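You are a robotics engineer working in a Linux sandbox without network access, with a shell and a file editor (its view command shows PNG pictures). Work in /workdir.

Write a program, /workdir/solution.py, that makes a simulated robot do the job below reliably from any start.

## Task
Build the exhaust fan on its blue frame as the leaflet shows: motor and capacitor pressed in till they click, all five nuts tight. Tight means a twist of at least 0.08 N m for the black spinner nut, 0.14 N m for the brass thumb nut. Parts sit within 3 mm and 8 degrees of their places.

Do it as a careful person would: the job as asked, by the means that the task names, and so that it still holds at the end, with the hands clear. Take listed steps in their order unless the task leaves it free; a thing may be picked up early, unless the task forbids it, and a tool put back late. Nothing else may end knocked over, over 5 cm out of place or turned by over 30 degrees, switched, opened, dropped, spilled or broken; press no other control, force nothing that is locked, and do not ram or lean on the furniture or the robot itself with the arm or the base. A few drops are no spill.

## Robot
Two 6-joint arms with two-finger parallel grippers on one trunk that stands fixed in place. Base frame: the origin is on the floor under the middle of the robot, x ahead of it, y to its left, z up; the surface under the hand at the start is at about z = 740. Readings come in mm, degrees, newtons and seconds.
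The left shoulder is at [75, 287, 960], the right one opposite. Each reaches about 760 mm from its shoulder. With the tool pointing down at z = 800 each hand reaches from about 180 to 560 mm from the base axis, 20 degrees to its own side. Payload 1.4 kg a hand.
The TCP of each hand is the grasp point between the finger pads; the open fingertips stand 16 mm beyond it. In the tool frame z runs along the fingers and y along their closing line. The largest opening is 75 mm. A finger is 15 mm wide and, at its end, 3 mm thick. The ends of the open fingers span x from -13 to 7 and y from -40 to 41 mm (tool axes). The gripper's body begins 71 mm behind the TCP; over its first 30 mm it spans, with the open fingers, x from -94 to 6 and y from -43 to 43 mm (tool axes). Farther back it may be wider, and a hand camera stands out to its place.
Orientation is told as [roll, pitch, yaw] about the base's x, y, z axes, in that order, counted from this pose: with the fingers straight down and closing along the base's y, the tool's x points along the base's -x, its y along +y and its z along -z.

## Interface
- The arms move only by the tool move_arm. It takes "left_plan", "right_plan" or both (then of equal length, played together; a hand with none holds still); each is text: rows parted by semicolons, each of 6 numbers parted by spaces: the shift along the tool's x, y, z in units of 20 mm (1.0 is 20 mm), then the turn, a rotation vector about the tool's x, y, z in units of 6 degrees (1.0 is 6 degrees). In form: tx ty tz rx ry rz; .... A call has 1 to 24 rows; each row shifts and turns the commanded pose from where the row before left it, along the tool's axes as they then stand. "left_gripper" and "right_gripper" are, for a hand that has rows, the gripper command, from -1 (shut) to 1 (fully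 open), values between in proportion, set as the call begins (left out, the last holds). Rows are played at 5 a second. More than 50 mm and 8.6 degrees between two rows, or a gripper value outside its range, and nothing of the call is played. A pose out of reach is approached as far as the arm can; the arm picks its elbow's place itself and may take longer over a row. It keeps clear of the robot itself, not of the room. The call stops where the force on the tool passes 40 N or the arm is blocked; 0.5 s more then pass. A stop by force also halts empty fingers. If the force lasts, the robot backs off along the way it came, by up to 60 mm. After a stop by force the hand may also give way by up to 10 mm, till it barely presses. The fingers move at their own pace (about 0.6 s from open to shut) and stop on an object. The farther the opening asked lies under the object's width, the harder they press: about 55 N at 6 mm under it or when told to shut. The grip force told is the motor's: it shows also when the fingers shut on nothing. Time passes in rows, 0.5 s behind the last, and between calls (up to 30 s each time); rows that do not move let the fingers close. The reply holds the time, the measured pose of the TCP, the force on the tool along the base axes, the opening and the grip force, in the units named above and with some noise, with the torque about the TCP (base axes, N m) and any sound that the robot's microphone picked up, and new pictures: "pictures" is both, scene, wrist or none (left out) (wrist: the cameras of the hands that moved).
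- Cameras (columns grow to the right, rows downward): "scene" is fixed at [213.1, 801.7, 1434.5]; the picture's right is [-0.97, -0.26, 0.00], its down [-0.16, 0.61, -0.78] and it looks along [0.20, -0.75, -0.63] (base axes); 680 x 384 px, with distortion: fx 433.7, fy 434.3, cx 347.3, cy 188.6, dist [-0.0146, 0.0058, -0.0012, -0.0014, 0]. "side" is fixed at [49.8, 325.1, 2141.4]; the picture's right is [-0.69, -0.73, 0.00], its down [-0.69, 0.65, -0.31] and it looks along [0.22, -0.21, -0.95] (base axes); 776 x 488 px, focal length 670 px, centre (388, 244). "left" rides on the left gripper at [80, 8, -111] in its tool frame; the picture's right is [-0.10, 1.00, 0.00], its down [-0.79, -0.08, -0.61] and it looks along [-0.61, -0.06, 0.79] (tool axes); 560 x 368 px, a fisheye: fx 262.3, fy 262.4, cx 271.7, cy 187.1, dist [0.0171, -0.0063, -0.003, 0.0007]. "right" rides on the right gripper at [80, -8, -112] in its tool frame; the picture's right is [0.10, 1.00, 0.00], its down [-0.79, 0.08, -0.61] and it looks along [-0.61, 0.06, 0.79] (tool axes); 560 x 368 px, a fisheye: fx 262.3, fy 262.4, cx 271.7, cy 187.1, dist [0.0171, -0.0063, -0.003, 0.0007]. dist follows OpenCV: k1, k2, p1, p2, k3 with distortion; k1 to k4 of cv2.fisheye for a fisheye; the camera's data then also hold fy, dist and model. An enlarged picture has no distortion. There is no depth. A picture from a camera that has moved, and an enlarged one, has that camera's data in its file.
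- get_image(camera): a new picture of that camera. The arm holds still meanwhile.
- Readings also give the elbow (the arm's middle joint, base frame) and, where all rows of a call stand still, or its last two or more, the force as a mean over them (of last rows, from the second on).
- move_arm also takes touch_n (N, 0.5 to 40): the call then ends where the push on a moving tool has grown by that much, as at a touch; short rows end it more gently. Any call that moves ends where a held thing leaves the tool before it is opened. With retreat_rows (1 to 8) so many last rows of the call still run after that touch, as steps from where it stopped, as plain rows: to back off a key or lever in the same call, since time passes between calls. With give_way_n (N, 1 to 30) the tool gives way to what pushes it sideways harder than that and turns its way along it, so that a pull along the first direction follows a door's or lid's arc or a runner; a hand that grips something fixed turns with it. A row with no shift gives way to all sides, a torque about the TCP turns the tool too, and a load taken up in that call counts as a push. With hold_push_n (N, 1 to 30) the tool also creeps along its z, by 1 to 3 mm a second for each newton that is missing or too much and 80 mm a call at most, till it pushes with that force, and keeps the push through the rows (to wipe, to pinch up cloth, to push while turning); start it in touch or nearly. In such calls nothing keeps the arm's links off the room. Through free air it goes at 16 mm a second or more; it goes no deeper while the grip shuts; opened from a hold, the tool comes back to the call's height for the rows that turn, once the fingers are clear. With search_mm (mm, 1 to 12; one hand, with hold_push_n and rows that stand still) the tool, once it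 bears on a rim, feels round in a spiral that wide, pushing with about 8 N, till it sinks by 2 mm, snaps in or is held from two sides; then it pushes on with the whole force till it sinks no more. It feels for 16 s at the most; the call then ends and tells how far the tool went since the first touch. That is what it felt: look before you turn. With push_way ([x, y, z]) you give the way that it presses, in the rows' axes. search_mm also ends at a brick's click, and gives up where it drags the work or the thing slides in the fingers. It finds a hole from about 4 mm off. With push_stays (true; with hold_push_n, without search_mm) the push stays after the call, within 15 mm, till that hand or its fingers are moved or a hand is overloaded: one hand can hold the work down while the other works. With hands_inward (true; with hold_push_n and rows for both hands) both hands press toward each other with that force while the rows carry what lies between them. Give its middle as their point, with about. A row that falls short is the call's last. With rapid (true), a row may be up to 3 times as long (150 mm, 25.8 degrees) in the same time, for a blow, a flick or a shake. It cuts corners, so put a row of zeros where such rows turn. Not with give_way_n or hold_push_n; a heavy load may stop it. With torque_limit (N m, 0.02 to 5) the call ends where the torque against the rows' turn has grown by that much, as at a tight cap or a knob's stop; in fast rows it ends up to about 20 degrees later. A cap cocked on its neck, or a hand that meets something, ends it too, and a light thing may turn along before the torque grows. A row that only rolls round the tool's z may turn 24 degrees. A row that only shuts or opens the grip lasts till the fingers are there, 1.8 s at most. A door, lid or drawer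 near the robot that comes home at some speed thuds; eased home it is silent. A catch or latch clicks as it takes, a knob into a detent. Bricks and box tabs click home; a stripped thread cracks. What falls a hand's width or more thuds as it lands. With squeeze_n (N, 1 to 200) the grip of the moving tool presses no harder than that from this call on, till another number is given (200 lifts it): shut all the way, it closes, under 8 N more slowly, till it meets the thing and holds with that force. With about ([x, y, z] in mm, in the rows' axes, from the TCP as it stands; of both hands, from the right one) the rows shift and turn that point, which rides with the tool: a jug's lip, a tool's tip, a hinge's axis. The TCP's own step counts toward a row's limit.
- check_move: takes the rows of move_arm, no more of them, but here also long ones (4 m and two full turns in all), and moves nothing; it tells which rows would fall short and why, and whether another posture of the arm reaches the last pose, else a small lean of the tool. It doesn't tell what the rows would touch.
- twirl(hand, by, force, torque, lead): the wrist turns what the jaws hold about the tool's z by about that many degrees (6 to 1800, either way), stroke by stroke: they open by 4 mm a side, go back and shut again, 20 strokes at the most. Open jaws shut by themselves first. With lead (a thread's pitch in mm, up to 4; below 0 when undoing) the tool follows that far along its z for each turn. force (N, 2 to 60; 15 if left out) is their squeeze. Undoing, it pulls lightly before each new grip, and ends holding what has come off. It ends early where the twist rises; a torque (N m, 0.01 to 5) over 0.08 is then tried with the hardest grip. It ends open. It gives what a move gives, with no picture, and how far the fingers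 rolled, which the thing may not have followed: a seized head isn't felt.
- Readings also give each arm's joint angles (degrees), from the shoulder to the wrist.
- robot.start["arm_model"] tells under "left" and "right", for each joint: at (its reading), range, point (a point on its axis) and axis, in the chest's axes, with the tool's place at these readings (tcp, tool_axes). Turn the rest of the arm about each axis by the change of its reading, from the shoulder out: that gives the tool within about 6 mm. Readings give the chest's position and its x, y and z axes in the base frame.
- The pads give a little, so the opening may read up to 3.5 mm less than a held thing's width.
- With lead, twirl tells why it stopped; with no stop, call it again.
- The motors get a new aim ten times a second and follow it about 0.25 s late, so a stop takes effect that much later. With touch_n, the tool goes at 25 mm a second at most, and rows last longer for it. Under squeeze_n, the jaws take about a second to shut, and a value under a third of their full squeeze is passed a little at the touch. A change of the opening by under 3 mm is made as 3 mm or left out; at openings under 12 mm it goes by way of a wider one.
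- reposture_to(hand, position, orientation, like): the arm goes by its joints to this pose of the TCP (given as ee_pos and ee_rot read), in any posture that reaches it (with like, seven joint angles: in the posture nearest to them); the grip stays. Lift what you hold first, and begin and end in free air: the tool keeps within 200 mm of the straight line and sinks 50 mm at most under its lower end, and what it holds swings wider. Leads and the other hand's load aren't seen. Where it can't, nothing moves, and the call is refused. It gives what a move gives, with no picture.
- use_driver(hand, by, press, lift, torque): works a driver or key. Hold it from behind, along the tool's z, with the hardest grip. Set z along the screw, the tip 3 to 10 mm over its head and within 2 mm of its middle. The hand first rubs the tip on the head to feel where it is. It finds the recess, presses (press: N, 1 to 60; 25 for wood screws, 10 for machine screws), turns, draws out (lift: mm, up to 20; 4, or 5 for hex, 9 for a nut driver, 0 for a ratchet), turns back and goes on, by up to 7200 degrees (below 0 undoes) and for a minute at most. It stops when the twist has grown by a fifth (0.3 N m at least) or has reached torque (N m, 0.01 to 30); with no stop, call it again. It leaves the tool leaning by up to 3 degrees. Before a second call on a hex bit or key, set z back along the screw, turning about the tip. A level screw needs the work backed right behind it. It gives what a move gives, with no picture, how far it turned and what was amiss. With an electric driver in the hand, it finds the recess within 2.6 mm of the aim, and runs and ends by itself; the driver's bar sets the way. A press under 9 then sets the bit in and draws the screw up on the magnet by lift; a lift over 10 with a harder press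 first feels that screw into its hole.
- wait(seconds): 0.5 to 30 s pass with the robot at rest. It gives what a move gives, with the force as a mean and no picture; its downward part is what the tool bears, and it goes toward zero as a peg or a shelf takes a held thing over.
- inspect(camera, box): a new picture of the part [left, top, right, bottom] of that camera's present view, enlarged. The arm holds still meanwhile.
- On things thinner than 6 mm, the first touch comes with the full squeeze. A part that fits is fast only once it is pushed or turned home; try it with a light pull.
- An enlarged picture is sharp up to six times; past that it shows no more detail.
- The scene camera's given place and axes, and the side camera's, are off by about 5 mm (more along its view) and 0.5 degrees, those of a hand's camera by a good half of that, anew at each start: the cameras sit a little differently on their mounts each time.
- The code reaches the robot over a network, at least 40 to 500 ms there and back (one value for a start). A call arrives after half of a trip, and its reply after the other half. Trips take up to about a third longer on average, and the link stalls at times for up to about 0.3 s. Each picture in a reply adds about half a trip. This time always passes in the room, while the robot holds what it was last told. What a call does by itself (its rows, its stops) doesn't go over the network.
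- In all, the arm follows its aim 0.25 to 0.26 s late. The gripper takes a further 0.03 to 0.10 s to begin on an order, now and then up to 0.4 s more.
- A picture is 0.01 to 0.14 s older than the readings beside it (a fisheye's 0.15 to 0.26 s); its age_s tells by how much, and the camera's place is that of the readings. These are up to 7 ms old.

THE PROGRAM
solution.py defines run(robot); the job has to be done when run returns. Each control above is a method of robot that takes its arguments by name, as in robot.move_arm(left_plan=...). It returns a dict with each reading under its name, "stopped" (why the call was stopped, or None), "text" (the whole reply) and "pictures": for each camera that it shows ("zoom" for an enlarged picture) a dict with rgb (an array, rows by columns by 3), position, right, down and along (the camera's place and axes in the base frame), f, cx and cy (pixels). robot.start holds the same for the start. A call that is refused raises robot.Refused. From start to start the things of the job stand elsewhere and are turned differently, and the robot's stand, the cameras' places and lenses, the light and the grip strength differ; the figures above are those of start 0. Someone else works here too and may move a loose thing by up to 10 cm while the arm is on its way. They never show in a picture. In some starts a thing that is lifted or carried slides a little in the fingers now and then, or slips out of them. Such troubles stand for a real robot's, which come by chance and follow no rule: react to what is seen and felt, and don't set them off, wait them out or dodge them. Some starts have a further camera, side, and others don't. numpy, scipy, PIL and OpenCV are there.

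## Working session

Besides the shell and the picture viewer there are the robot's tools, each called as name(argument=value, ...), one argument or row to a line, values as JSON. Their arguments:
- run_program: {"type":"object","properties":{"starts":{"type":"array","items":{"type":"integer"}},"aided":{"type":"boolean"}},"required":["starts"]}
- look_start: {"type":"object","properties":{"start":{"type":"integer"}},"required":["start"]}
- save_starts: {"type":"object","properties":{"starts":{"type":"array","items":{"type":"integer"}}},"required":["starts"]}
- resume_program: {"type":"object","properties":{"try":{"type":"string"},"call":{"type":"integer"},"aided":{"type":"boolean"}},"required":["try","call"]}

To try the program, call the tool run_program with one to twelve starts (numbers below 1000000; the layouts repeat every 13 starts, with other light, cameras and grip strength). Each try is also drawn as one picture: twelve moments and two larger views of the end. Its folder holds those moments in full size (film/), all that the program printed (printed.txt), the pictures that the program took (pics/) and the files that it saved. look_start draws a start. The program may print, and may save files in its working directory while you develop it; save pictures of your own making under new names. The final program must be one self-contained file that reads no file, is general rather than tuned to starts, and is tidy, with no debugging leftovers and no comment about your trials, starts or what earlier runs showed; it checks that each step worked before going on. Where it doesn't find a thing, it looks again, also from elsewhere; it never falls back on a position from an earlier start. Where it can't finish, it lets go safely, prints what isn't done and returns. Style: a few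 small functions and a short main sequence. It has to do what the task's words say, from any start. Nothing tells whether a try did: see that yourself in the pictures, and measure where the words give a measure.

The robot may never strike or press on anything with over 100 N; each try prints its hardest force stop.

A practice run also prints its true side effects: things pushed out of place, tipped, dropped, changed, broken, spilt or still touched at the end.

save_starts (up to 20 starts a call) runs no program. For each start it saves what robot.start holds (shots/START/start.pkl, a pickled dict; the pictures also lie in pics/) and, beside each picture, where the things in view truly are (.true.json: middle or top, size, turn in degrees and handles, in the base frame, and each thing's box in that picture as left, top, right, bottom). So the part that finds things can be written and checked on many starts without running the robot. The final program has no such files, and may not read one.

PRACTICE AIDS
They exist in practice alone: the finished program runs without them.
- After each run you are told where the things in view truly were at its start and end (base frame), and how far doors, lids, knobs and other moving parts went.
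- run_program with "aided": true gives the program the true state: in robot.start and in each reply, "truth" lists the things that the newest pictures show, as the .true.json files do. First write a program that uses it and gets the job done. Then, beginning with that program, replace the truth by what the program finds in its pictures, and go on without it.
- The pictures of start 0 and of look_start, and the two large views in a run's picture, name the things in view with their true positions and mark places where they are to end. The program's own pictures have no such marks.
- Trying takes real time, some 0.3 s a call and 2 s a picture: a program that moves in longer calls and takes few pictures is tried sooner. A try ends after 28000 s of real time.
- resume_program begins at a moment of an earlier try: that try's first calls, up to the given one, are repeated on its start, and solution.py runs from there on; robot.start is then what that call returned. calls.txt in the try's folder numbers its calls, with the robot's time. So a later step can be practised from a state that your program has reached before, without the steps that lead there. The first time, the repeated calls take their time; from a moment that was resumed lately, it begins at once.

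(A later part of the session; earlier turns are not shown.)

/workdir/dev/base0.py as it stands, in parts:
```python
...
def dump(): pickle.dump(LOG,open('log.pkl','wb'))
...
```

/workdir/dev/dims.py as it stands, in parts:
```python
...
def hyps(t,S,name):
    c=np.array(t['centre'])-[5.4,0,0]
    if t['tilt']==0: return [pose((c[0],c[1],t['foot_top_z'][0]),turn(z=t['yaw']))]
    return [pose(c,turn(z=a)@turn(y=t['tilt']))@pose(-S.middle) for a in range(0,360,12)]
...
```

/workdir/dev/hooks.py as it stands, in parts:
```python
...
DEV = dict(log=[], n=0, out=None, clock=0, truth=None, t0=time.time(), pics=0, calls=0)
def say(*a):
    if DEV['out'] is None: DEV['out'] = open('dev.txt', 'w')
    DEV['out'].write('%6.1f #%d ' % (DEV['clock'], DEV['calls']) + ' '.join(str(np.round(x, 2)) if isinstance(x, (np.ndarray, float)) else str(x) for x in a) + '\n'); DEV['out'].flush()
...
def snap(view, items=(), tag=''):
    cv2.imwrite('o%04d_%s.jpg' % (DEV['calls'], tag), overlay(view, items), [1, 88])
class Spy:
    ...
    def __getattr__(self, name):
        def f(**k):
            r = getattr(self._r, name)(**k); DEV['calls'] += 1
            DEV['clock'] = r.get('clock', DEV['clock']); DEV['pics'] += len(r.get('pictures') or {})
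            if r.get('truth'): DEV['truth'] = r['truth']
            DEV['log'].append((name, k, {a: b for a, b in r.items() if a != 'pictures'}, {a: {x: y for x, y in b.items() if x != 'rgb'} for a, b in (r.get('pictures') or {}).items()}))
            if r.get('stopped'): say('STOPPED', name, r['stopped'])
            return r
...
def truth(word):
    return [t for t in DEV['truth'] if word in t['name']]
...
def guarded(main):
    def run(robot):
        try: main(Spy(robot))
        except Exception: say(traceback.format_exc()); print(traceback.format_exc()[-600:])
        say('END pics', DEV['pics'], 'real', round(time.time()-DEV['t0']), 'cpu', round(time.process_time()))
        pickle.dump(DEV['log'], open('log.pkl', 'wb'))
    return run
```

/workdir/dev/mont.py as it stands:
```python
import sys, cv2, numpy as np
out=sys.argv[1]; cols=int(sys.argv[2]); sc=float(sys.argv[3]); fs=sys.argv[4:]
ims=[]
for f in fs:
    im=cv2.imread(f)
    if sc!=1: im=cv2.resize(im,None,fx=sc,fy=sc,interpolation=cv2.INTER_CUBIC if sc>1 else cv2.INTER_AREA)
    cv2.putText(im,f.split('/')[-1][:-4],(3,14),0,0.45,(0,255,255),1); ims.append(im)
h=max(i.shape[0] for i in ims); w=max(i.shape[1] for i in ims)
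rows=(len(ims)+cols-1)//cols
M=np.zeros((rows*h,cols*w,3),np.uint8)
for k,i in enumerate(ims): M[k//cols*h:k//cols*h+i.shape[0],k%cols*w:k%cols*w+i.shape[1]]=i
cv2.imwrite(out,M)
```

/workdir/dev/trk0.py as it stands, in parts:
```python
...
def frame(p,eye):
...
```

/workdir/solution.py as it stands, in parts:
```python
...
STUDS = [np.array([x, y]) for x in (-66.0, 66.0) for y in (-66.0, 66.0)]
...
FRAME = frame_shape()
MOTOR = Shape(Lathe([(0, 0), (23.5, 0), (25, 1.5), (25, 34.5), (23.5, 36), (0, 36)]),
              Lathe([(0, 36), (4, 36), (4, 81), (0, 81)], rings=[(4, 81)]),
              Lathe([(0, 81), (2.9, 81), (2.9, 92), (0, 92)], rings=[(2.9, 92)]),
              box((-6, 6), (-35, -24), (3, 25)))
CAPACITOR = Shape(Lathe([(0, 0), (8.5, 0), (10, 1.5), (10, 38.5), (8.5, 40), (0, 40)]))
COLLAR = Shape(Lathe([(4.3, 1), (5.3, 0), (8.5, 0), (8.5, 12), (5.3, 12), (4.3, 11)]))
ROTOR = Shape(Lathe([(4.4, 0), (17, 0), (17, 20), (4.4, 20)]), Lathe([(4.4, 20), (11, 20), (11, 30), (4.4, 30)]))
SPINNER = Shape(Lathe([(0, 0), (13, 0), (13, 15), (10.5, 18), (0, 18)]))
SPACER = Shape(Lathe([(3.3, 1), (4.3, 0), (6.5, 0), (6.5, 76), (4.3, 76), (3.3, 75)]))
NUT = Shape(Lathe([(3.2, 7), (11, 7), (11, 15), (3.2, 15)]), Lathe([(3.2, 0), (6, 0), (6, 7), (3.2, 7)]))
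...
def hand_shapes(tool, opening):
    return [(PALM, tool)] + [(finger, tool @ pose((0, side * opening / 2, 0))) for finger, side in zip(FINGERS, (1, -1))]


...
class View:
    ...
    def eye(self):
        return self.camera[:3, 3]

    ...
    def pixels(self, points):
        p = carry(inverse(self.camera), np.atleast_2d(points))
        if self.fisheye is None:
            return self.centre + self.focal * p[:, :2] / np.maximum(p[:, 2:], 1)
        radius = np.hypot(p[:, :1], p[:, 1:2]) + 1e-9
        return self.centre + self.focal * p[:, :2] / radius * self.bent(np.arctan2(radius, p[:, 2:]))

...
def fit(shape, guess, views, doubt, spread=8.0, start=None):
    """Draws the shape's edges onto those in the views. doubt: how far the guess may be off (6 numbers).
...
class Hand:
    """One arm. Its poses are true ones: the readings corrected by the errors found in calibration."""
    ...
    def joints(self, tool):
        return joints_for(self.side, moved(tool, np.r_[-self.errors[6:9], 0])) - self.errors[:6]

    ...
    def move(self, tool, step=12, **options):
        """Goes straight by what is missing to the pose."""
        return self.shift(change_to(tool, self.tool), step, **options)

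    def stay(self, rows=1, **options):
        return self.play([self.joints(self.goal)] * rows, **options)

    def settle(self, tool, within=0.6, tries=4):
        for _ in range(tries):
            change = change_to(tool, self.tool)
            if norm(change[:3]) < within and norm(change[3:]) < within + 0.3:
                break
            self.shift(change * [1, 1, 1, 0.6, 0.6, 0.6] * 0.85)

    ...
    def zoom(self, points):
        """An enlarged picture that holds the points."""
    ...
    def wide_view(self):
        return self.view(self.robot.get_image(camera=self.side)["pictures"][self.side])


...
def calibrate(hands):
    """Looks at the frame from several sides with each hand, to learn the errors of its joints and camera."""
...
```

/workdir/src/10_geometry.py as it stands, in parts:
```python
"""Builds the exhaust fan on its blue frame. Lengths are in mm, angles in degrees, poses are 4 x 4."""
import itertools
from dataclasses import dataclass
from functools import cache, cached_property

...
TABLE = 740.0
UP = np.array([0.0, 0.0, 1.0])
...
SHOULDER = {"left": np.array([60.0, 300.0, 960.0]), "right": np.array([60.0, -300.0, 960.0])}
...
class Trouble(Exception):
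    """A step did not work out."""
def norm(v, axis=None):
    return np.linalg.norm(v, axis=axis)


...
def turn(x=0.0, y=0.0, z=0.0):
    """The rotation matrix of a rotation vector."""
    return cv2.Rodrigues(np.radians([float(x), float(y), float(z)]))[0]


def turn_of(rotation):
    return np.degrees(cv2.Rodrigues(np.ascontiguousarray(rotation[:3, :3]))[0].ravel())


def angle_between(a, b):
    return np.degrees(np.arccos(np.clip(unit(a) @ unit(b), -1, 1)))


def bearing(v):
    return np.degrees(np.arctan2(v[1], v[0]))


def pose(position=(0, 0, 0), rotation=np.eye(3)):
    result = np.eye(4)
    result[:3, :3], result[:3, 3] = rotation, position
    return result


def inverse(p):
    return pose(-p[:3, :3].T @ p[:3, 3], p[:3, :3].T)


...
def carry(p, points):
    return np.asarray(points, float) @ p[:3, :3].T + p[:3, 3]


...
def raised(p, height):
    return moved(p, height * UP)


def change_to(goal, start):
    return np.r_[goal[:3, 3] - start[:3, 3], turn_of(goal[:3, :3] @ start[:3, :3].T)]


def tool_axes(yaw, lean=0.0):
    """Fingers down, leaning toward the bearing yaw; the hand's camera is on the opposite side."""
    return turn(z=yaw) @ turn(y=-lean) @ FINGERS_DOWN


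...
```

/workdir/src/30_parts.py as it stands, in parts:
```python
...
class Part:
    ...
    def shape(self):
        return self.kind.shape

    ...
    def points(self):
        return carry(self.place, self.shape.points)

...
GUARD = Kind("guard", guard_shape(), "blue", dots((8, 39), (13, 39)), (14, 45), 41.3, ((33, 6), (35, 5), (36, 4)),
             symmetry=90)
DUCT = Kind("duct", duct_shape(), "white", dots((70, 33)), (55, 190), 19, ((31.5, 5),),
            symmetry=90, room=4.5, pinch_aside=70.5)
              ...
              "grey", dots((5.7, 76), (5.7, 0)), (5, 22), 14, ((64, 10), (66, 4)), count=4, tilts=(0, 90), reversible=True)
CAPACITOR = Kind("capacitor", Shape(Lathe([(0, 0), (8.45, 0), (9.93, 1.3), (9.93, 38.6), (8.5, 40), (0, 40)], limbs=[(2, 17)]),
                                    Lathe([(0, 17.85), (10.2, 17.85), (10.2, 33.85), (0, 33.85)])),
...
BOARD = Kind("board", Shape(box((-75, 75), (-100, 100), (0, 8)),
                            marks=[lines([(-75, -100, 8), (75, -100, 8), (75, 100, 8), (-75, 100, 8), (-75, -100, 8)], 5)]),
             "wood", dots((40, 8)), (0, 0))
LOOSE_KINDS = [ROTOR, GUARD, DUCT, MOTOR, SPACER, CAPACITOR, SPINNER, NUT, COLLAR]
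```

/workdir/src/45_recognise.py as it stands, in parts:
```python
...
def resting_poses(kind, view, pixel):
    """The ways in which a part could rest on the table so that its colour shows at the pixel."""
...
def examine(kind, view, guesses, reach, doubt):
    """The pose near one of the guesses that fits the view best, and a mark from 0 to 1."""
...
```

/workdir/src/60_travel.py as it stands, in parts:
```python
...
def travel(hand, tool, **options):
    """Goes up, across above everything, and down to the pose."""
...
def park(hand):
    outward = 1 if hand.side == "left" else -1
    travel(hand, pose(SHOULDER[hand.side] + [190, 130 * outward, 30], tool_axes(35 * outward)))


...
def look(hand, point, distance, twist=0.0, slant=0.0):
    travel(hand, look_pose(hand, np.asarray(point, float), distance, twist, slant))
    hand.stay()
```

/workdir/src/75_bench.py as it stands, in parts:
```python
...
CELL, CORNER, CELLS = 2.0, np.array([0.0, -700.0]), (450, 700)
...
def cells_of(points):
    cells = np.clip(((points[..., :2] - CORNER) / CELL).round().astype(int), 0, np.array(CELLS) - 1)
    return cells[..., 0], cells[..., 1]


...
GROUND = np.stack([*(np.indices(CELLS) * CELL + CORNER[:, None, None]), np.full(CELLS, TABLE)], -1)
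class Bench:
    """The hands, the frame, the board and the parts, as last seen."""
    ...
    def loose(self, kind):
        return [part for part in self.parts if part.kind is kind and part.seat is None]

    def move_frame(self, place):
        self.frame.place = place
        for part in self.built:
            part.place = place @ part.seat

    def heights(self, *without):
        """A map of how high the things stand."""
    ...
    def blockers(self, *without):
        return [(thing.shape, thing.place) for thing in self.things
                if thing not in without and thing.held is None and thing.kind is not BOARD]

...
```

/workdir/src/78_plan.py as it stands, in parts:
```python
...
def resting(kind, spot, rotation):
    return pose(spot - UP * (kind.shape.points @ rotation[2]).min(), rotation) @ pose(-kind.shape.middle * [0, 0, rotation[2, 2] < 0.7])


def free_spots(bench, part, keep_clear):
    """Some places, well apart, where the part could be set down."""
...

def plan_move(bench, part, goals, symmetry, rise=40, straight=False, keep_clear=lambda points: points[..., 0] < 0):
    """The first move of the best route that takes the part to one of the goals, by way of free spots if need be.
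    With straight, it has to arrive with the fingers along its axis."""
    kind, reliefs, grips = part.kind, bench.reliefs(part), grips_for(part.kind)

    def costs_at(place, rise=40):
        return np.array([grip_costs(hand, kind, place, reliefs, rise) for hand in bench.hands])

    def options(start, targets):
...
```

```bash
cd /workdir && cat > src/82_handle.py <<'E'


# ---------------------------------------------------------------- picking up and setting down

def around(points, reach):
    return np.vstack([points + reach * way for way in np.r_[np.eye(3), -np.eye(3)]])


def picture_of(bench, hand, points, *without):
    view = hand.zoom(points)
    view.blockers += bench.blockers(*without)
    return view


def sight(bench, hand, thing, reach):
    """Looks at a thing from where the hand is, and notes its pose. Tells if it is there."""
    view = picture_of(bench, hand, around(thing.points[::5], reach), thing)
    place, mark = examine(thing.kind, view, [thing.place], reach, 2)
    if mark > 0.45:
        bench.put(thing, place)
    return mark > 0.45


def sight_load(hand, view):
    """Notes how the held part sits between the fingers. Tells how well it showed."""
    part, tool = hand.load, hand.tool
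    view = copy(view)
    view.camera, view.blockers = inverse(tool) @ view.camera, hand_shapes(pose(), hand.opening)
    held, share = fit(part.shape, part.held, [view], [2, 1, 2, 1.5, 3, 1.5], 12)
    if share > 0.4:
        part.held = held
    return share


def pick(bench, plan):
    hand, part = plan.hand, plan.part
    planned = part.place
    travel(hand, raised(planned @ plan.grip, 40), opening=plan.opening)
    for height, within, reach in ((40, 4, 14), (17, 1.2, 5)):
        hand.settle(raised(part.place @ plan.grip, height), within)
        if not sight(bench, hand, part, reach):
            raise Trouble("the %s is not where it was" % part.kind.name)
    hand.move(raised(part.place @ plan.grip, 1), 6)
    hand.settle(part.place @ plan.grip, 0.9, 2)
    part.held = inverse(hand.tool) @ part.place
    part.held[1, 3] = inverse(plan.grip)[1, 3]
    hand.stay(opening=0)
    hand.load = part
    hand.shift(np.r_[40 * UP, 0, 0, 0], 10)
    if not -4.5 < hand.opening - plan.width < 2:
        raise Trouble("the fingers missed the %s" % part.kind.name)


def let_go(bench, hand, opening):
    part, hand.load = hand.load, None
    bench.put(part, hand.tool @ part.held)
    part.held = None
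    hand.stay(opening=opening)


def set_down(bench, plan):
    hand, part = plan.hand, plan.part
    travel(hand, raised(plan.goal, 30) @ inverse(part.held))
    hand.stay()
    sight_load(hand, hand.zoom(carry(hand.tool @ part.held, part.shape.points)))
    hand.move(raised(plan.goal, 6) @ inverse(part.held), 8)
    hand.settle(raised(plan.goal, 4) @ inverse(part.held), 1.2)
    hand.shift(np.r_[-6.5 * UP, 0, 0, 0], 3)
    let_go(bench, hand, plan.opening)
    bench.put(part, plan.goal)
    hand.shift(np.r_[30 * UP, 0, 0, 0], 10)
    if not sight(bench, hand, part, 10):
        raise Trouble("the %s did not stay where it was put" % part.kind.name)


def fetch(bench, part, goals, symmetry, **wishes):
    """Gets the part into a hand that can take it to one of the goals, setting it down on the way if need be."""
    for _ in range(5):
        plan = plan_move(bench, part, goals, symmetry, **wishes)
        for other in bench.hands:
            if other is not plan.hand:
                park(other)
        pick(bench, plan)
        if plan.final:
            return plan
        set_down(bench, plan)
    raise Trouble("the %s could not be brought into reach" % part.kind.name)


# ---------------------------------------------------------------- bringing the frame within reach

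def stud_points(frame):
    return carry(frame, [(*stud, 0) for stud in STUDS])


def covers(frame, points, margin):
    return abs(carry(inverse(frame), points)[..., :2]).max(-1) < 80 + margin


def choose_site(bench):
    """A place for the frame at which a hand can stand upright over every stud, with little in the way."""
    light = [part for part in bench.parts if part.kind not in (DUCT, GUARD, SPACER)]
    room = bench.room(bench.frame, *light) * (bench.heights(bench.frame, *light) == TABLE)
    plate = np.array(list(itertools.product(np.linspace(-80, 80, 17), np.linspace(-80, 80, 17), [0])))
    outlines = [part.points[::10] for part in light]

    def cost(site):
        far = {side: norm((stud_points(site) - SHOULDER[side])[:, :2], 1) for side in SHOULDER}
        strain = {side: np.maximum(far[side] - 400, 0) ** 2 / 1000 + NEVER * (far[side] > 450) for side in far}
        gap = room[cells_of(carry(site, plate))].min()
        if gap < 8:
            return NEVER
        return (np.minimum(strain["right"], strain["left"] + 2).sum() + max(far["right"].mean() - 450, 0) / 10
                + max(far["left"].mean() - 450, 0) / 10 + max(25 - gap, 0) / 4 + max(300 - site[0, 3], 0) / 20
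                + sum(2 * covers(site, outline, 12).any() for outline in outlines))

    sites = [pose((x, y, TABLE), turn(z=yaw)) for x in range(260, 421, 10) for y in range(-200, 201, 10)
             for yaw in range(0, 90, 15)]
    site = min(sites, key=cost)
    if cost(site) >= NEVER:
        raise Trouble("there is no room to work on the frame")
    return site


def bring_frame(bench):
    site = choose_site(bench)

    def in_the_way(points):
        return covers(site, points, 25) | covers(bench.frame.place, points, 10)

    for part in bench.parts:
        if covers(site, part.points, 12).any():
            rotation = np.eye(3) if part.tilt < 20 else part.place[:3, :3]
            spots = [resting(part.kind, spot, rotation) for spot in free_spots(bench, part, in_the_way)]
            set_down(bench, fetch(bench, part, spots, 0, keep_clear=in_the_way))
    set_down(bench, fetch(bench, bench.frame, [site], 90))
E
python3 - <<'E'
p='/workdir/src/75_bench.py'; s=open(p).read()
s=s.replace('''    def move_frame(self, place):
        self.frame.place = place
        for part in self.built:
            part.place = place @ part.seat
''','''    def put(self, thing, place):
        thing.place = place
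        for part in self.built if thing is self.frame else []:
            part.place = place @ part.seat
''')
open(p,'w').write(s)
p='/workdir/src/10_geometry.py'; s=open(p).read()
s=s.replace('import itertools\n','import itertools\nfrom copy import copy\n')
open(p,'w').write(s)
p='/workdir/src/60_travel.py'; s=open(p).read()
s=s.replace('''    travel(hand, pose(SHOULDER[hand.side] + [190, 130 * outward, 30], tool_axes(35 * outward)))
''','''    aside = pose(SHOULDER[hand.side] + [190, 130 * outward, 30], tool_axes(35 * outward))
    if norm(change_to(aside, hand.goal)) > 20:
        travel(hand, aside)
''')
open(p,'w').write(s)
E
cat >> dev/hooks.py <<'E'
KIND_WORDS = {'rotor': ROTOR, 'guard': GUARD, 'duct': DUCT, 'motor': MOTOR, 'spacer': SPACER, 'capacitor': CAPACITOR, 'spinner': SPINNER, 'thumb': NUT, 'collar': COLLAR}
ALL_KINDS = {k.name: k for k in LOOSE_KINDS + [FRAME, BOARD]}
def pp(p):
    return '[%.1f %.1f %.1f|t%.1f b%.0f y%.1f]' % (*p[:3, 3], angle_between(p[:3, 2], UP), bearing(p[:3, 2]), bearing(p[:3, 0]))
def checkpoint(bench, tag):
    def part(p): return None if p is None else (p.kind.name, {k: v for k, v in vars(p).items() if k != 'kind'})
    hands = [dict({k: v for k, v in vars(h).items() if k not in ('robot', 'reply', 'load', 'lens')}, lens=dict(h.lens, rgb=h.lens['rgb'].shape)) for h in bench.hands]
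    state = dict(hands=hands, frame=part(bench.frame), board=part(bench.board), parts=[part(p) for p in bench.parts], bare=np.packbits(bench.bare), calls=DEV['calls'],
                 reply={k: v for k, v in max((h.reply for h in bench.hands), key=lambda r: r['clock']).items() if k not in ('pictures', 'truth')})
    pickle.dump(state, open('ck_%d_%s.pkl' % (DEV['calls'], tag), 'wb')); say('CHECKPOINT', tag)
def restore(robot, state):
    def part(p): return None if p is None else Part(ALL_KINDS[p[0]], **p[1])
    hands = []
    for d in state['hands']:
        h = Hand.__new__(Hand); vars(h).update(d); h.robot = robot; h.reply = state['reply']; h.load = None; h.lens = dict(h.lens, rgb=np.zeros(h.lens['rgb'], np.uint8)); hands.append(h)
    bench = Bench(hands, None); bench.frame = part(state['frame']); bench.board = part(state['board']); bench.parts = [part(p) for p in state['parts']]
    bench.bare = np.unpackbits(state['bare'])[:CELLS[0]*CELLS[1]].reshape(CELLS) > 0; DEV['calls'] = state['calls']
    return bench
def embedded():
    import base64, zlib
    return pickle.loads(zlib.decompress(base64.b85decode(CK))) if 'CK' in globals() else None
def traced(name, show):
    inner = globals()[name]
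    def f(*a, **k):
        r = inner(*a, **k); show(r, *a, **k); return r
    globals()[name] = f
def show_plan(p, *a, **k):
    t = p.part.place @ p.grip; u = p.goal @ p.grip
    say('PLAN', p.part.kind.name, p.hand.side, 'final' if p.final else 'via', pp(p.part.place), '->', pp(p.goal), 'w', p.width, 'lean %.0f -> %.0f' % (angle_between(t[:3, 2], -UP), angle_between(u[:3, 2], -UP)), 'j', p.hand.joints(t).round(), p.hand.joints(u).round())
traced('plan_move', show_plan)
def show_examine(r, kind, view, guesses, *a):
    say('  examine', kind.name, 'mark %.2f' % r[1], None if r[0] is None else pp(r[0]), '' if r[0] is None or len(guesses) > 1 else 'moved %s' % change_to(r[0], guesses[0]).round(1))
    if DEV.get('snaps', 1): snap(view, [(kind.shape, guesses[0] if r[0] is None else r[0])], kind.name.split()[0])
traced('examine', show_examine)
traced('sight_load', lambda r, hand, view: say('  load share %.2f' % r, 'held', hand.load.held[:3, 3], turn_of(hand.load.held @ np.diag([-1, 1, -1, 1])), 'width', hand.opening))
traced('pick', lambda r, bench, plan: say('  picked', plan.part.kind.name, 'width', plan.hand.opening, 'force', plan.hand.force, 'held', plan.part.held[:3, 3], 'nominal', inverse(plan.grip)[:3, 3]))
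def truth_bench(robot, hands, F):
    """A bench from the true state, with lying parts looked at."""
    bench = Bench(hands, F); T = []
    for h in hands: park(h)
    robot.get_image(camera='scene'); lists = [robot.start['truth'], DEV['truth']]
    for h in hands:
        look(h, (380, 200 if h.side == 'left' else -200, TABLE), 380); h.wide_view(); lists.append(DEV['truth']); park(h)
    for t in sum(map(list, lists), []):
        if not any(t['name'] == u['name'] and norm(np.subtract(t['centre'], u['centre'])) < 8 for u in T): T.append(t)
    shift = (F[:3, 3] - [t for t in T if 'frame' in t['name']][0]['centre']) * [1, 1, 0]
    for t in T:
        k = [KIND_WORDS[w] for w in KIND_WORDS if w in t['name']]
        if not k: continue
        k = k[0]; c = np.array(t['centre']) + shift
        place = pose((*c[:2], t['foot_top_z'][0]), turn(z=t['yaw']))
        if t['tilt'] > 20:
            h = hands[int(c[1] < 0)]; look(h, c, 230); v = h.zoom(around(c[None], k.shape.reach + 10))
            place, _ = examine(k, v, list(resting_poses(k, v, v.pixels(c)[0])), 30 if k is MOTOR else 14, 2); park(h)
        bench.parts.append(Part(k, place))
    row = np.array([p.place[:3, 3] for p in bench.loose(SPACER)])
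    bench.board = Part(BOARD, pose((row[:, 0].mean() - 45, row[:, 1].mean(), TABLE)))
    bench.bare = (GROUND[..., 0] > row[:, 0].mean() - 165) & (GROUND[..., 0] < 620) & (abs(GROUND[..., 1]) < 350)
    return bench
E
cat > dev/build.sh <<'E'
#!/bin/bash
# usage: dev/build.sh [experiment.py [checkpoint.pkl]]   (no argument: the plain final file)
cd /workdir
if [ -z "$1" ]; then cat src/*.py > solution.py; else cat src/*.py dev/hooks.py "$1" > solution.py; fi
if [ -n "$2" ]; then python3 -c "
import base64,zlib,sys
print('CK=%r'%base64.b85encode(zlib.compress(open(sys.argv[1],'rb').read())))" "$2" >> solution.py; fi
python3 -m py_compile solution.py && wc -l solution.py
E
cat > exp/e3.py <<'E'
def main(robot):
    hands=[Hand(robot,s) for s in('left','right')]
    F=calibrate(hands); bench=truth_bench(robot,hands,F); checkpoint(bench,'found')
    bring_frame(bench); checkpoint(bench,'frame')
run=guarded(main)
E
dev/build.sh exp/e3.py
cat > dev/t5.py <<'E'
"""Offline planning test on all layouts from truth."""
import sys; sys.path.insert(0,'/workdir/dev')
from lib import *
import json,glob
K={'rotor':ROTOR,'guard':GUARD,'duct':DUCT,'motor':MOTOR,'spacer':SPACER,'capacitor':CAPACITOR,'spinner':SPINNER,'thumb':NUT,'collar':COLLAR}
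class R: pass
def bench_of(s,rng):
    r=R(); r.start=pickle.load(open(f'shots/{s}/start.pkl','rb')); hands=[Hand(r,x) for x in('left','right')]
    T={}
    for f in glob.glob(f'shots/{s}/pics/*.true.json'):
        for t in json.load(open(f))['things']: T[(t['name'],tuple(t['centre']))]=t
    T=list(T.values()); t=[t for t in T if 'frame' in t['name']][0]
    b=Bench(hands,pose((t['centre'][0]-5,t['centre'][1],TABLE),turn(z=t['yaw'])))
    for t in T:
        k=[K[w] for w in K if w in t['name']]
        if not k: continue
        k=k[0]; c=np.array(t['centre'])-[5,0,0]
        p=pose((*c[:2],t['foot_top_z'][0]),turn(z=t['yaw']))
        if t['tilt']>20: p=resting(k,np.r_[c[:2],TABLE],turn(z=rng.uniform(0,360))@turn(y=90))
        b.parts.append(Part(k,p))
    row=np.array([p.place[:3,3] for p in b.loose(SPACER)])
    b.board=Part(BOARD,pose((row[:,0].mean()-45,row[:,1].mean(),TABLE)))
    b.bare=(GROUND[...,0]>row[:,0].mean()-165)&(GROUND[...,0]<620)&(abs(GROUND[...,1])<350)
    return b
if __name__=='__main__':
  for s in map(int,sys.argv[1:]):
    b=bench_of(s,np.random.default_rng(s)); t=time.time(); site=choose_site(b); print(s,len(b.parts),'site',site[:2,3],bearing(site[:,0]).round(),[p.kind.name for p in b.parts if covers(site,p.points,12).any()],{k:norm((stud_points(site)-SHOULDER[k])[:,:2],1).round() for k in SHOULDER},'%.1fs'%(time.time()-t))
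E
python3 dev/t5.py 0 1 2 3 4 5 6 7 8 9 10 11 12
```

```text
1416 solution.py
0 15 site [310.  50.] 0.0 ['rotor'] {'left': array([366., 260., 447., 366.]), 'right': array([338., 455., 425., 522.])} 0.6s
1 15 site [290.  80.] 0.0 ['collar', 'rotor'] {'left': array([330., 225., 412., 334.]), 'right': array([354., 475., 432., 535.])} 0.4sTraceback (most recent call last):
  File "/workdir/dev/t5.py", line 27, in <module>
    b=bench_of(s,np.random.default_rng(s)); t=time.time(); site=choose_site(b); print(s,len(b.parts),'site',site[:2,3],bearing(site[:,0]).round(),[p.kind.name for p in b.parts if covers(site,p.points,12).any()],{k:norm((stud_points(site)-SHOULDER[k])[:,:2],1).round() for k in SHOULDER},'%.1fs'%(time.time()-t))
                                                                ~~~~~~~~~~~^^^
  File "/workdir/src/82_handle.py", line 121, in choose_site
    raise Trouble("there is no room to work on the frame")
lib.Trouble: there is no room to work on the frame
```

run_program(
  starts=[0],
  aided=true,
)

```text
start 0: the program ran to its end; ended at 156 s after 104 calls; force stops 0; side effects: none; picture: runs/011_start0/film.png
truly, at the start (base frame, mm): blue exhaust fan frame middle [466.0, 63.0, 791.0], turned -93.0 degrees; yellow shaft collar middle [451.0, -110.0, 746.0], turned -125.0 degrees; small red rotor middle [282.0, 52.0, 755.0], turned -121.0 degrees; cream duct ring middle [375.0, 307.0, 756.0], turned -96.0 degrees; small black guard middle [557.0, 255.0, 759.0], turned 178.0 degrees; long spacer middle [368.0, -85.0, 786.0], turned 90.0 degrees; long spacer middle [368.0, -135.0, 786.0], turned 90.0 degrees; long spacer middle [368.0, -185.0, 786.0], turned 90.0 degrees; long spacer middle [368.0, -235.0, 786.0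], turned 90.0 degrees; small grey motor middle [569.0, -94.0, 762.0], turned -175.0 degrees; small round capacitor middle [447.0, -293.0, 750.0], turned -71.0 degrees; black spinner nut middle [346.0, -288.0, 749.0], turned -7.0 degrees; brass thumb nut middle [238.0, -323.0, 747.0], turned 77.0 degrees; brass thumb nut middle [490.0, -210.0, 747.0], turned 107.0 degrees; brass thumb nut middle [286.0, -319.0, 747.0], turned -39.0 degrees; brass thumb nut middle [213.0, -138.0, 747.0], turned -171.0 degrees
truly, at the end (base frame, mm): blue exhaust fan frame middle [317.0, 50.0, 791.0], turned 0.0 degrees; yellow shaft collar middle [451.0, -110.0, 746.0], turned -125.0 degrees; small red rotor middle [550.0, -274.0, 755.0], turned 9.0 degrees; cream duct ring middle [375.0, 307.0, 756.0], turned -96.0 degrees; small black guard middle [557.0, 255.0, 759.0], turned 178.0 degrees; long spacer middle [368.0, -85.0, 786.0], turned 90.0 degrees; long spacer middle [368.0, -135.0, 786.0], turned 90.0 degrees; long spacer middle [368.0, -185.0, 786.0], turned 90.0 degrees; long spacer middle [368.0, -235.0, 786.0], turned 90.0 degrees; small grey motor middle [569.0, -94.0, 762.0], turned -175.0 degrees; small round capacitor middle [447.0, -293.0, 750.0], turned -71.0 degrees; black spinner nut middle [346.0, -288.0, 749.0], turned -7.0 degrees; brass thumb nut middle [238.0, -323.0, 747.0], turned 77.0 degrees; brass thumb nut middle [490.0, -210.0, 747.0], turned 107.0 degrees; brass thumb nut middle [286.0, -319.0, 747.0], turned -39.0 degrees; brass thumb nut middle [213.0, -138.0, 747.0], turned -171.0 degrees
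```

```bash
cd /workdir && cut -c1-260 runs/011_start0/dev.txt; cd runs/011_start0; python3 ../../dev/mont.py ../../v/m.png 4 0.6 $(ls o*.jpg | head -8)
```

```text
  76.3 #55   examine motor mark 0.09 [559.7 -138.8 765.1|t88.7 b85 y172.7] 
  85.7 #59   examine capacitor mark 0.55 [418.5 -299.7 748.9|t91.0 b19 y-159.7] 
  89.3 #60 CHECKPOINT found
  89.3 #60 PLAN rotor right final [277.0 54.4 740.0|t0.0 b-0 y-121.0] -> [542.0 -274.0 740.0|t0.0 b0 y10.0] w 23.7 lean 0 -> 0 j [52. 44. 91. 44.  0. 82.] [  8.  57.  66.  56.   0. -93.]
  98.3 #64   examine rotor mark 0.90 [275.2 56.1 740.2|t0.1 b175 y-121.0] moved [-1.8  1.6  0.2 -0.  -0.1  0. ]
 100.3 #67   examine rotor mark 0.85 [272.6 56.5 740.4|t0.3 b160 y-121.0] moved [-2.7  0.4  0.2 -0.1 -0.1 -0. ]
 106.1 #72   picked rotor width 21.4 force [ 0.9  0.2 -3.8] held [ 0.83  0.   36.05] nominal [ 0.   0.  36.8]
 115.0 #76   load share 0.79 held [ 0.58 -0.08 38.72] [-0.08 -0.34 89.91] width 21.1
 121.1 #82   examine rotor mark 0.86 [542.2 -273.4 740.3|t0.1 b-10 y10.0] moved [ 0.2  0.6  0.3  0.   0.1 -0. ]
 121.1 #82 PLAN frame left final [461.0 65.4 740.0|t0.0 b-0 y-92.8] -> [310.0 50.0 740.0|t0.0 b0 y0.0] w 59.2 lean 5 -> 5 j [-33.  57.  68.  51.  -5.  60.] [-42.  37. 107.  31.   2. -41.]
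 134.2 #86   examine frame mark 0.85 [461.2 65.2 740.3|t0.1 b-70 y-92.8] moved [ 0.2 -0.2  0.3  0.1  0.  -0. ]
 136.3 #89   examine frame mark 0.88 [460.7 64.7 740.4|t0.0 b172 y-92.9] moved [-0.6 -0.6  0.1 -0.1 -0.  -0. ]
 142.6 #94   picked frame width 56.3 force [ 0.7 -0.8 -8. ] held [ 0.93  0.   22.8 ] nominal [ 1.39  0.   24.24]
 148.8 #97   load share 0.84 held [ 1.94 -0.25 23.52] [ 0.02  5.18 -0.2 ] width 56.3
 156.2 #104   examine frame mark 0.89 [309.5 49.5 741.9|t0.2 b65 y-0.1] moved [-0.5 -0.5  1.9 -0.2  0.1 -0.1]
 156.2 #104 CHECKPOINT frame
 156.2 #104 END pics 29 real 150 cpu 17
```

View /workdir/v/m.png

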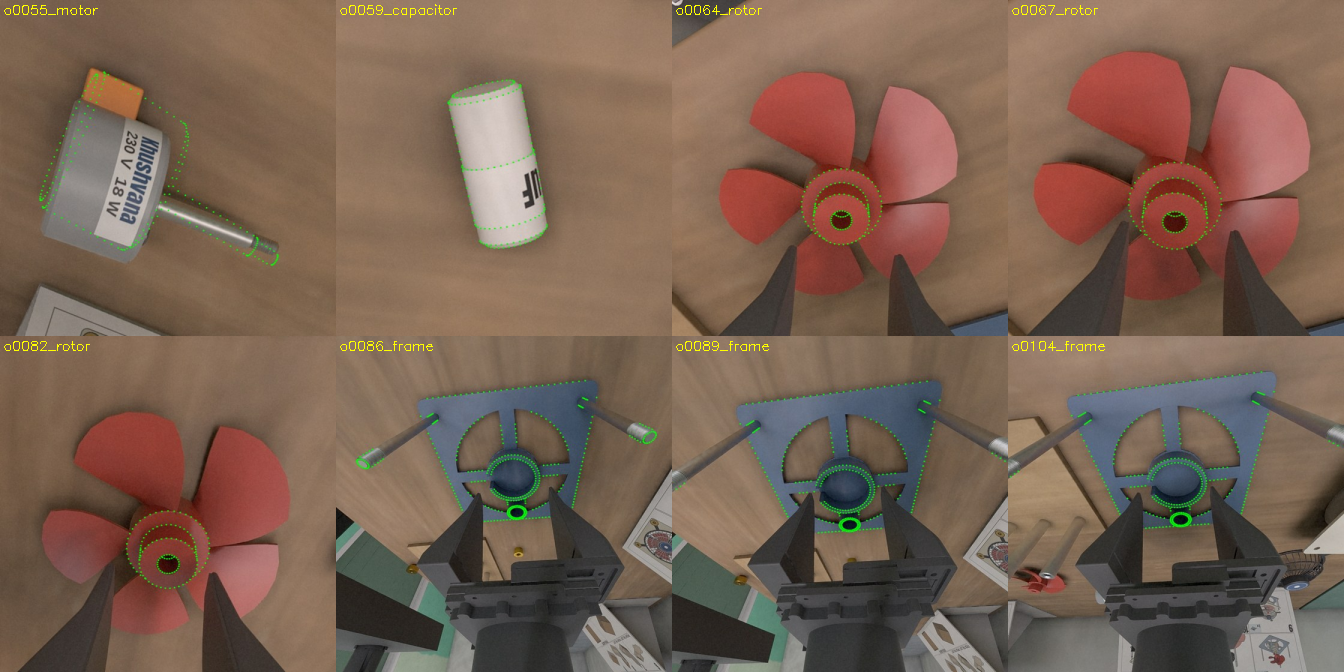

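```bash
cd /workdir && cat > dev/log.py <<'E'
import sys,pickle,numpy as np
np.set_printoptions(precision=1,suppress=True,linewidth=200)
run,a,b=sys.argv[1],int(sys.argv[2]),int(sys.argv[3]); off=int(sys.argv[4]) if len(sys.argv)>4 else 0
L=pickle.load(open(f'runs/{run}/log.pkl','rb'))
for i,(n,k,r,p) in enumerate(L,1+off):
    if a<=i<=b:
        s='left' if 'left_plan' in k or k.get('camera')=='left' or k.get('hand')=='left' else 'right'
        o={x:y for x,y in k.items() if not x.endswith('plan')}
        if n=='move_arm':
            rows=np.array([[float(v) for v in q.split()] for q in k[s+'_plan'].split(';')]); o['n']=len(rows); o['sum']=(rows.sum(0)*[20,20,20,6,6,6]).round(1).tolist()
        if s+'_ee_pos' in r: print(i,r['clock'],n[:5],s[0],o,r[s+'_ee_pos'],r[s+'_ee_rot'],'F',r[s+'_ft_force'],'T',r[s+'_wrist_torque'],'w',r[s+'_width'],r['stopped'] or '')
        else: print(i,n,o,[(q['position'],q.get('age_s')) for q in p.values()])
        ex=[l for l in r['text'].split('\n') if l and not l.startswith(('left_','right_','chest','clock','truth')) and 'it has an f' not in l]
        if ex: print('     ',' | '.join(ex)[:500])
E
python3 dev/log.py 011_start0 61 76 | cut -c1-330
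```

```text
61 96.5 move_ r {'right_gripper': -0.07343124165554071, 'n': 24, 'sum': [241.9, 432.8, 134.3, -1.3, 1.5, -4.0]} [276.1, 54.6, 864.4] [0.8, 0.4, -29.7] F [-1.1, -0.1, 2.3] T [0.0, 0.09, 0.07] w 34.9 
      right joints allow a turn about the tool's z of: [30.0, -210.0]
62 97.5 move_ r {'right_gripper': -0.07343124165554071, 'n': 2, 'sum': [-0.1, -0.7, 42.3, 0.0, 0.0, 0.0]} [277.4, 55.6, 822.2] [0.9, 0.3, -29.9] F [-0.6, -0.6, 3.3] T [-0.01, 0.08, 0.04] w 34.9 
      right joints allow a turn about the tool's z of: [30.0, -210.0]
63 98.3 move_ r {'n': 1, 'sum': [-1.6, 3.3, 2.2, -0.3, -0.2, 0.1]} [281.8, 59.9, 819.2] [1.5, 0.3, -30.0] F [-3.9, -6.0, 1.2] T [-0.02, 0.07, 0.03] w 34.9 
      right joints allow a turn about the tool's z of: [30.0, -210.0]
64 inspect {'camera': 'right', 'box': [177, 31, 360, 214]} [(array([206.9,  90.5, 930.8]), 0.237)]
65 99.5 move_ r {'n': 2, 'sum': [2.0, -1.7, 18.9, 0.0, -0.2, 0.0]} [278.7, 58.6, 800.9] [1.4, 0.1, -29.9] F [0.3, -0.5, 3.5] T [0.02, 0.11, 0.09] w 34.9 
      right joints allow a turn about the tool's z of: [30.0, -210.0]
66 100.3 move_ r {'n': 1, 'sum': [0.2, 1.0, 3.4, -0.0, -0.1, 0.1]} [279.9, 60.1, 796.4] [1.6, 0.0, -30.0] F [-2.5, -4.1, 1.7] T [0.02, 0.11, 0.08] w 34.9 
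      right joints allow a turn about the tool's z of: [30.0, -210.0]
67 inspect {'camera': 'right', 'box': [179, 45, 360, 226]} [(array([204.5,  91. , 908. ]), 0.232)]
68 101.9 move_ r {'n': 3, 'sum': [3.3, -1.8, 15.3, 0.1, -0.2, 0.1]} [276.5, 61.4, 782.8] [1.6, -0.4, -30.0] F [-0.2, -0.3, 2.3] T [0.01, 0.07, 0.05] w 34.9 
      right joints allow a turn about the tool's z of: [30.0, -210.0]
69 102.7 move_ r {'n': 1, 'sum': [-0.4, -0.7, 2.3, 0.1, 0.1, 0.1]} [277.0, 61.3, 780.2] [1.7, -0.4, -30.0] F [-0.2, -0.4, 3.9] T [0.0, 0.1, 0.08] w 34.9 
      right joints allow a turn about the tool's z of: [30.0, -210.0]
70 103.5 move_ r {'n': 1, 'sum': [0.0, -0.8, 0.1, 0.1, 0.1, 0.1]} [277.5, 60.6, 779.3] [1.7, -0.3, -30.2] F [0.0, -0.1, 2.7] T [-0.05, 0.05, 0.06] w 34.9 
      right joints allow a turn about the tool's z of: [30.0, -210.0]
71 104.5 move_ r {'right_gripper': -1.0, 'n': 1, 'sum': [0.0, 0.0, 0.0, 0.0, 0.0, 0.0]} [277.5, 60.3, 779.0] [1.6, -0.3, -30.2] F [-1.9, -2.0, 3.1] T [-0.12, -0.05, 0.08] w 21.4 
      right joints allow a turn about the tool's z of: [30.0, -210.0]
72 106.1 move_ r {'n': 5, 'sum': [-0.3, 0.7, -40.1, 0.0, 0.0, 0.0]} [277.4, 60.7, 813.8] [1.8, -0.3, -30.1] F [0.9, 0.2, -3.8] T [0.02, -0.02, 0.03] w 21.4 
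      right joints allow a turn about the tool's z of: [30.0, -210.0]
73 111.6 move_ r {'n': 24, 'sum': [-88.6, -281.5, -106.7, 0.4, 0.1, -108.5]} [508.9, -212.9, 927.0] [-1.6, -0.8, 76.7] F [0.4, -0.2, 1.4] T [-0.03, 0.0, -0.06] w 21.1 
      right joints allow a turn about the tool's z of: [20.0, -50.0]
74 114.2 move_ r {'n': 10, 'sum': [59.4, -41.1, 116.8, -0.0, 0.1, -22.8]} [543.8, -274.6, 811.0] [-0.6, 0.0, 100.2] F [-0.7, -0.5, 2.1] T [-0.03, 0.05, -0.03] w 21.1 
      right joints allow a turn about the tool's z of: [220.0, -20.0]
75 115.0 move_ r {'n': 1, 'sum': [0.0, 0.0, 0.0, 0.0, 0.0, 0.0]} [546.3, -274.6, 810.1] [-1.3, 0.0, 100.2] F [0.6, -0.5, 1.7] T [-0.05, 0.03, -0.05] w 21.1 
      right joints allow a turn about the tool's z of: [220.0, -20.0]
76 inspect {'camera': 'right', 'box': [177, 55, 363, 241]} [(array([ 565.3, -351.9,  922. ]), 0.228)]
```

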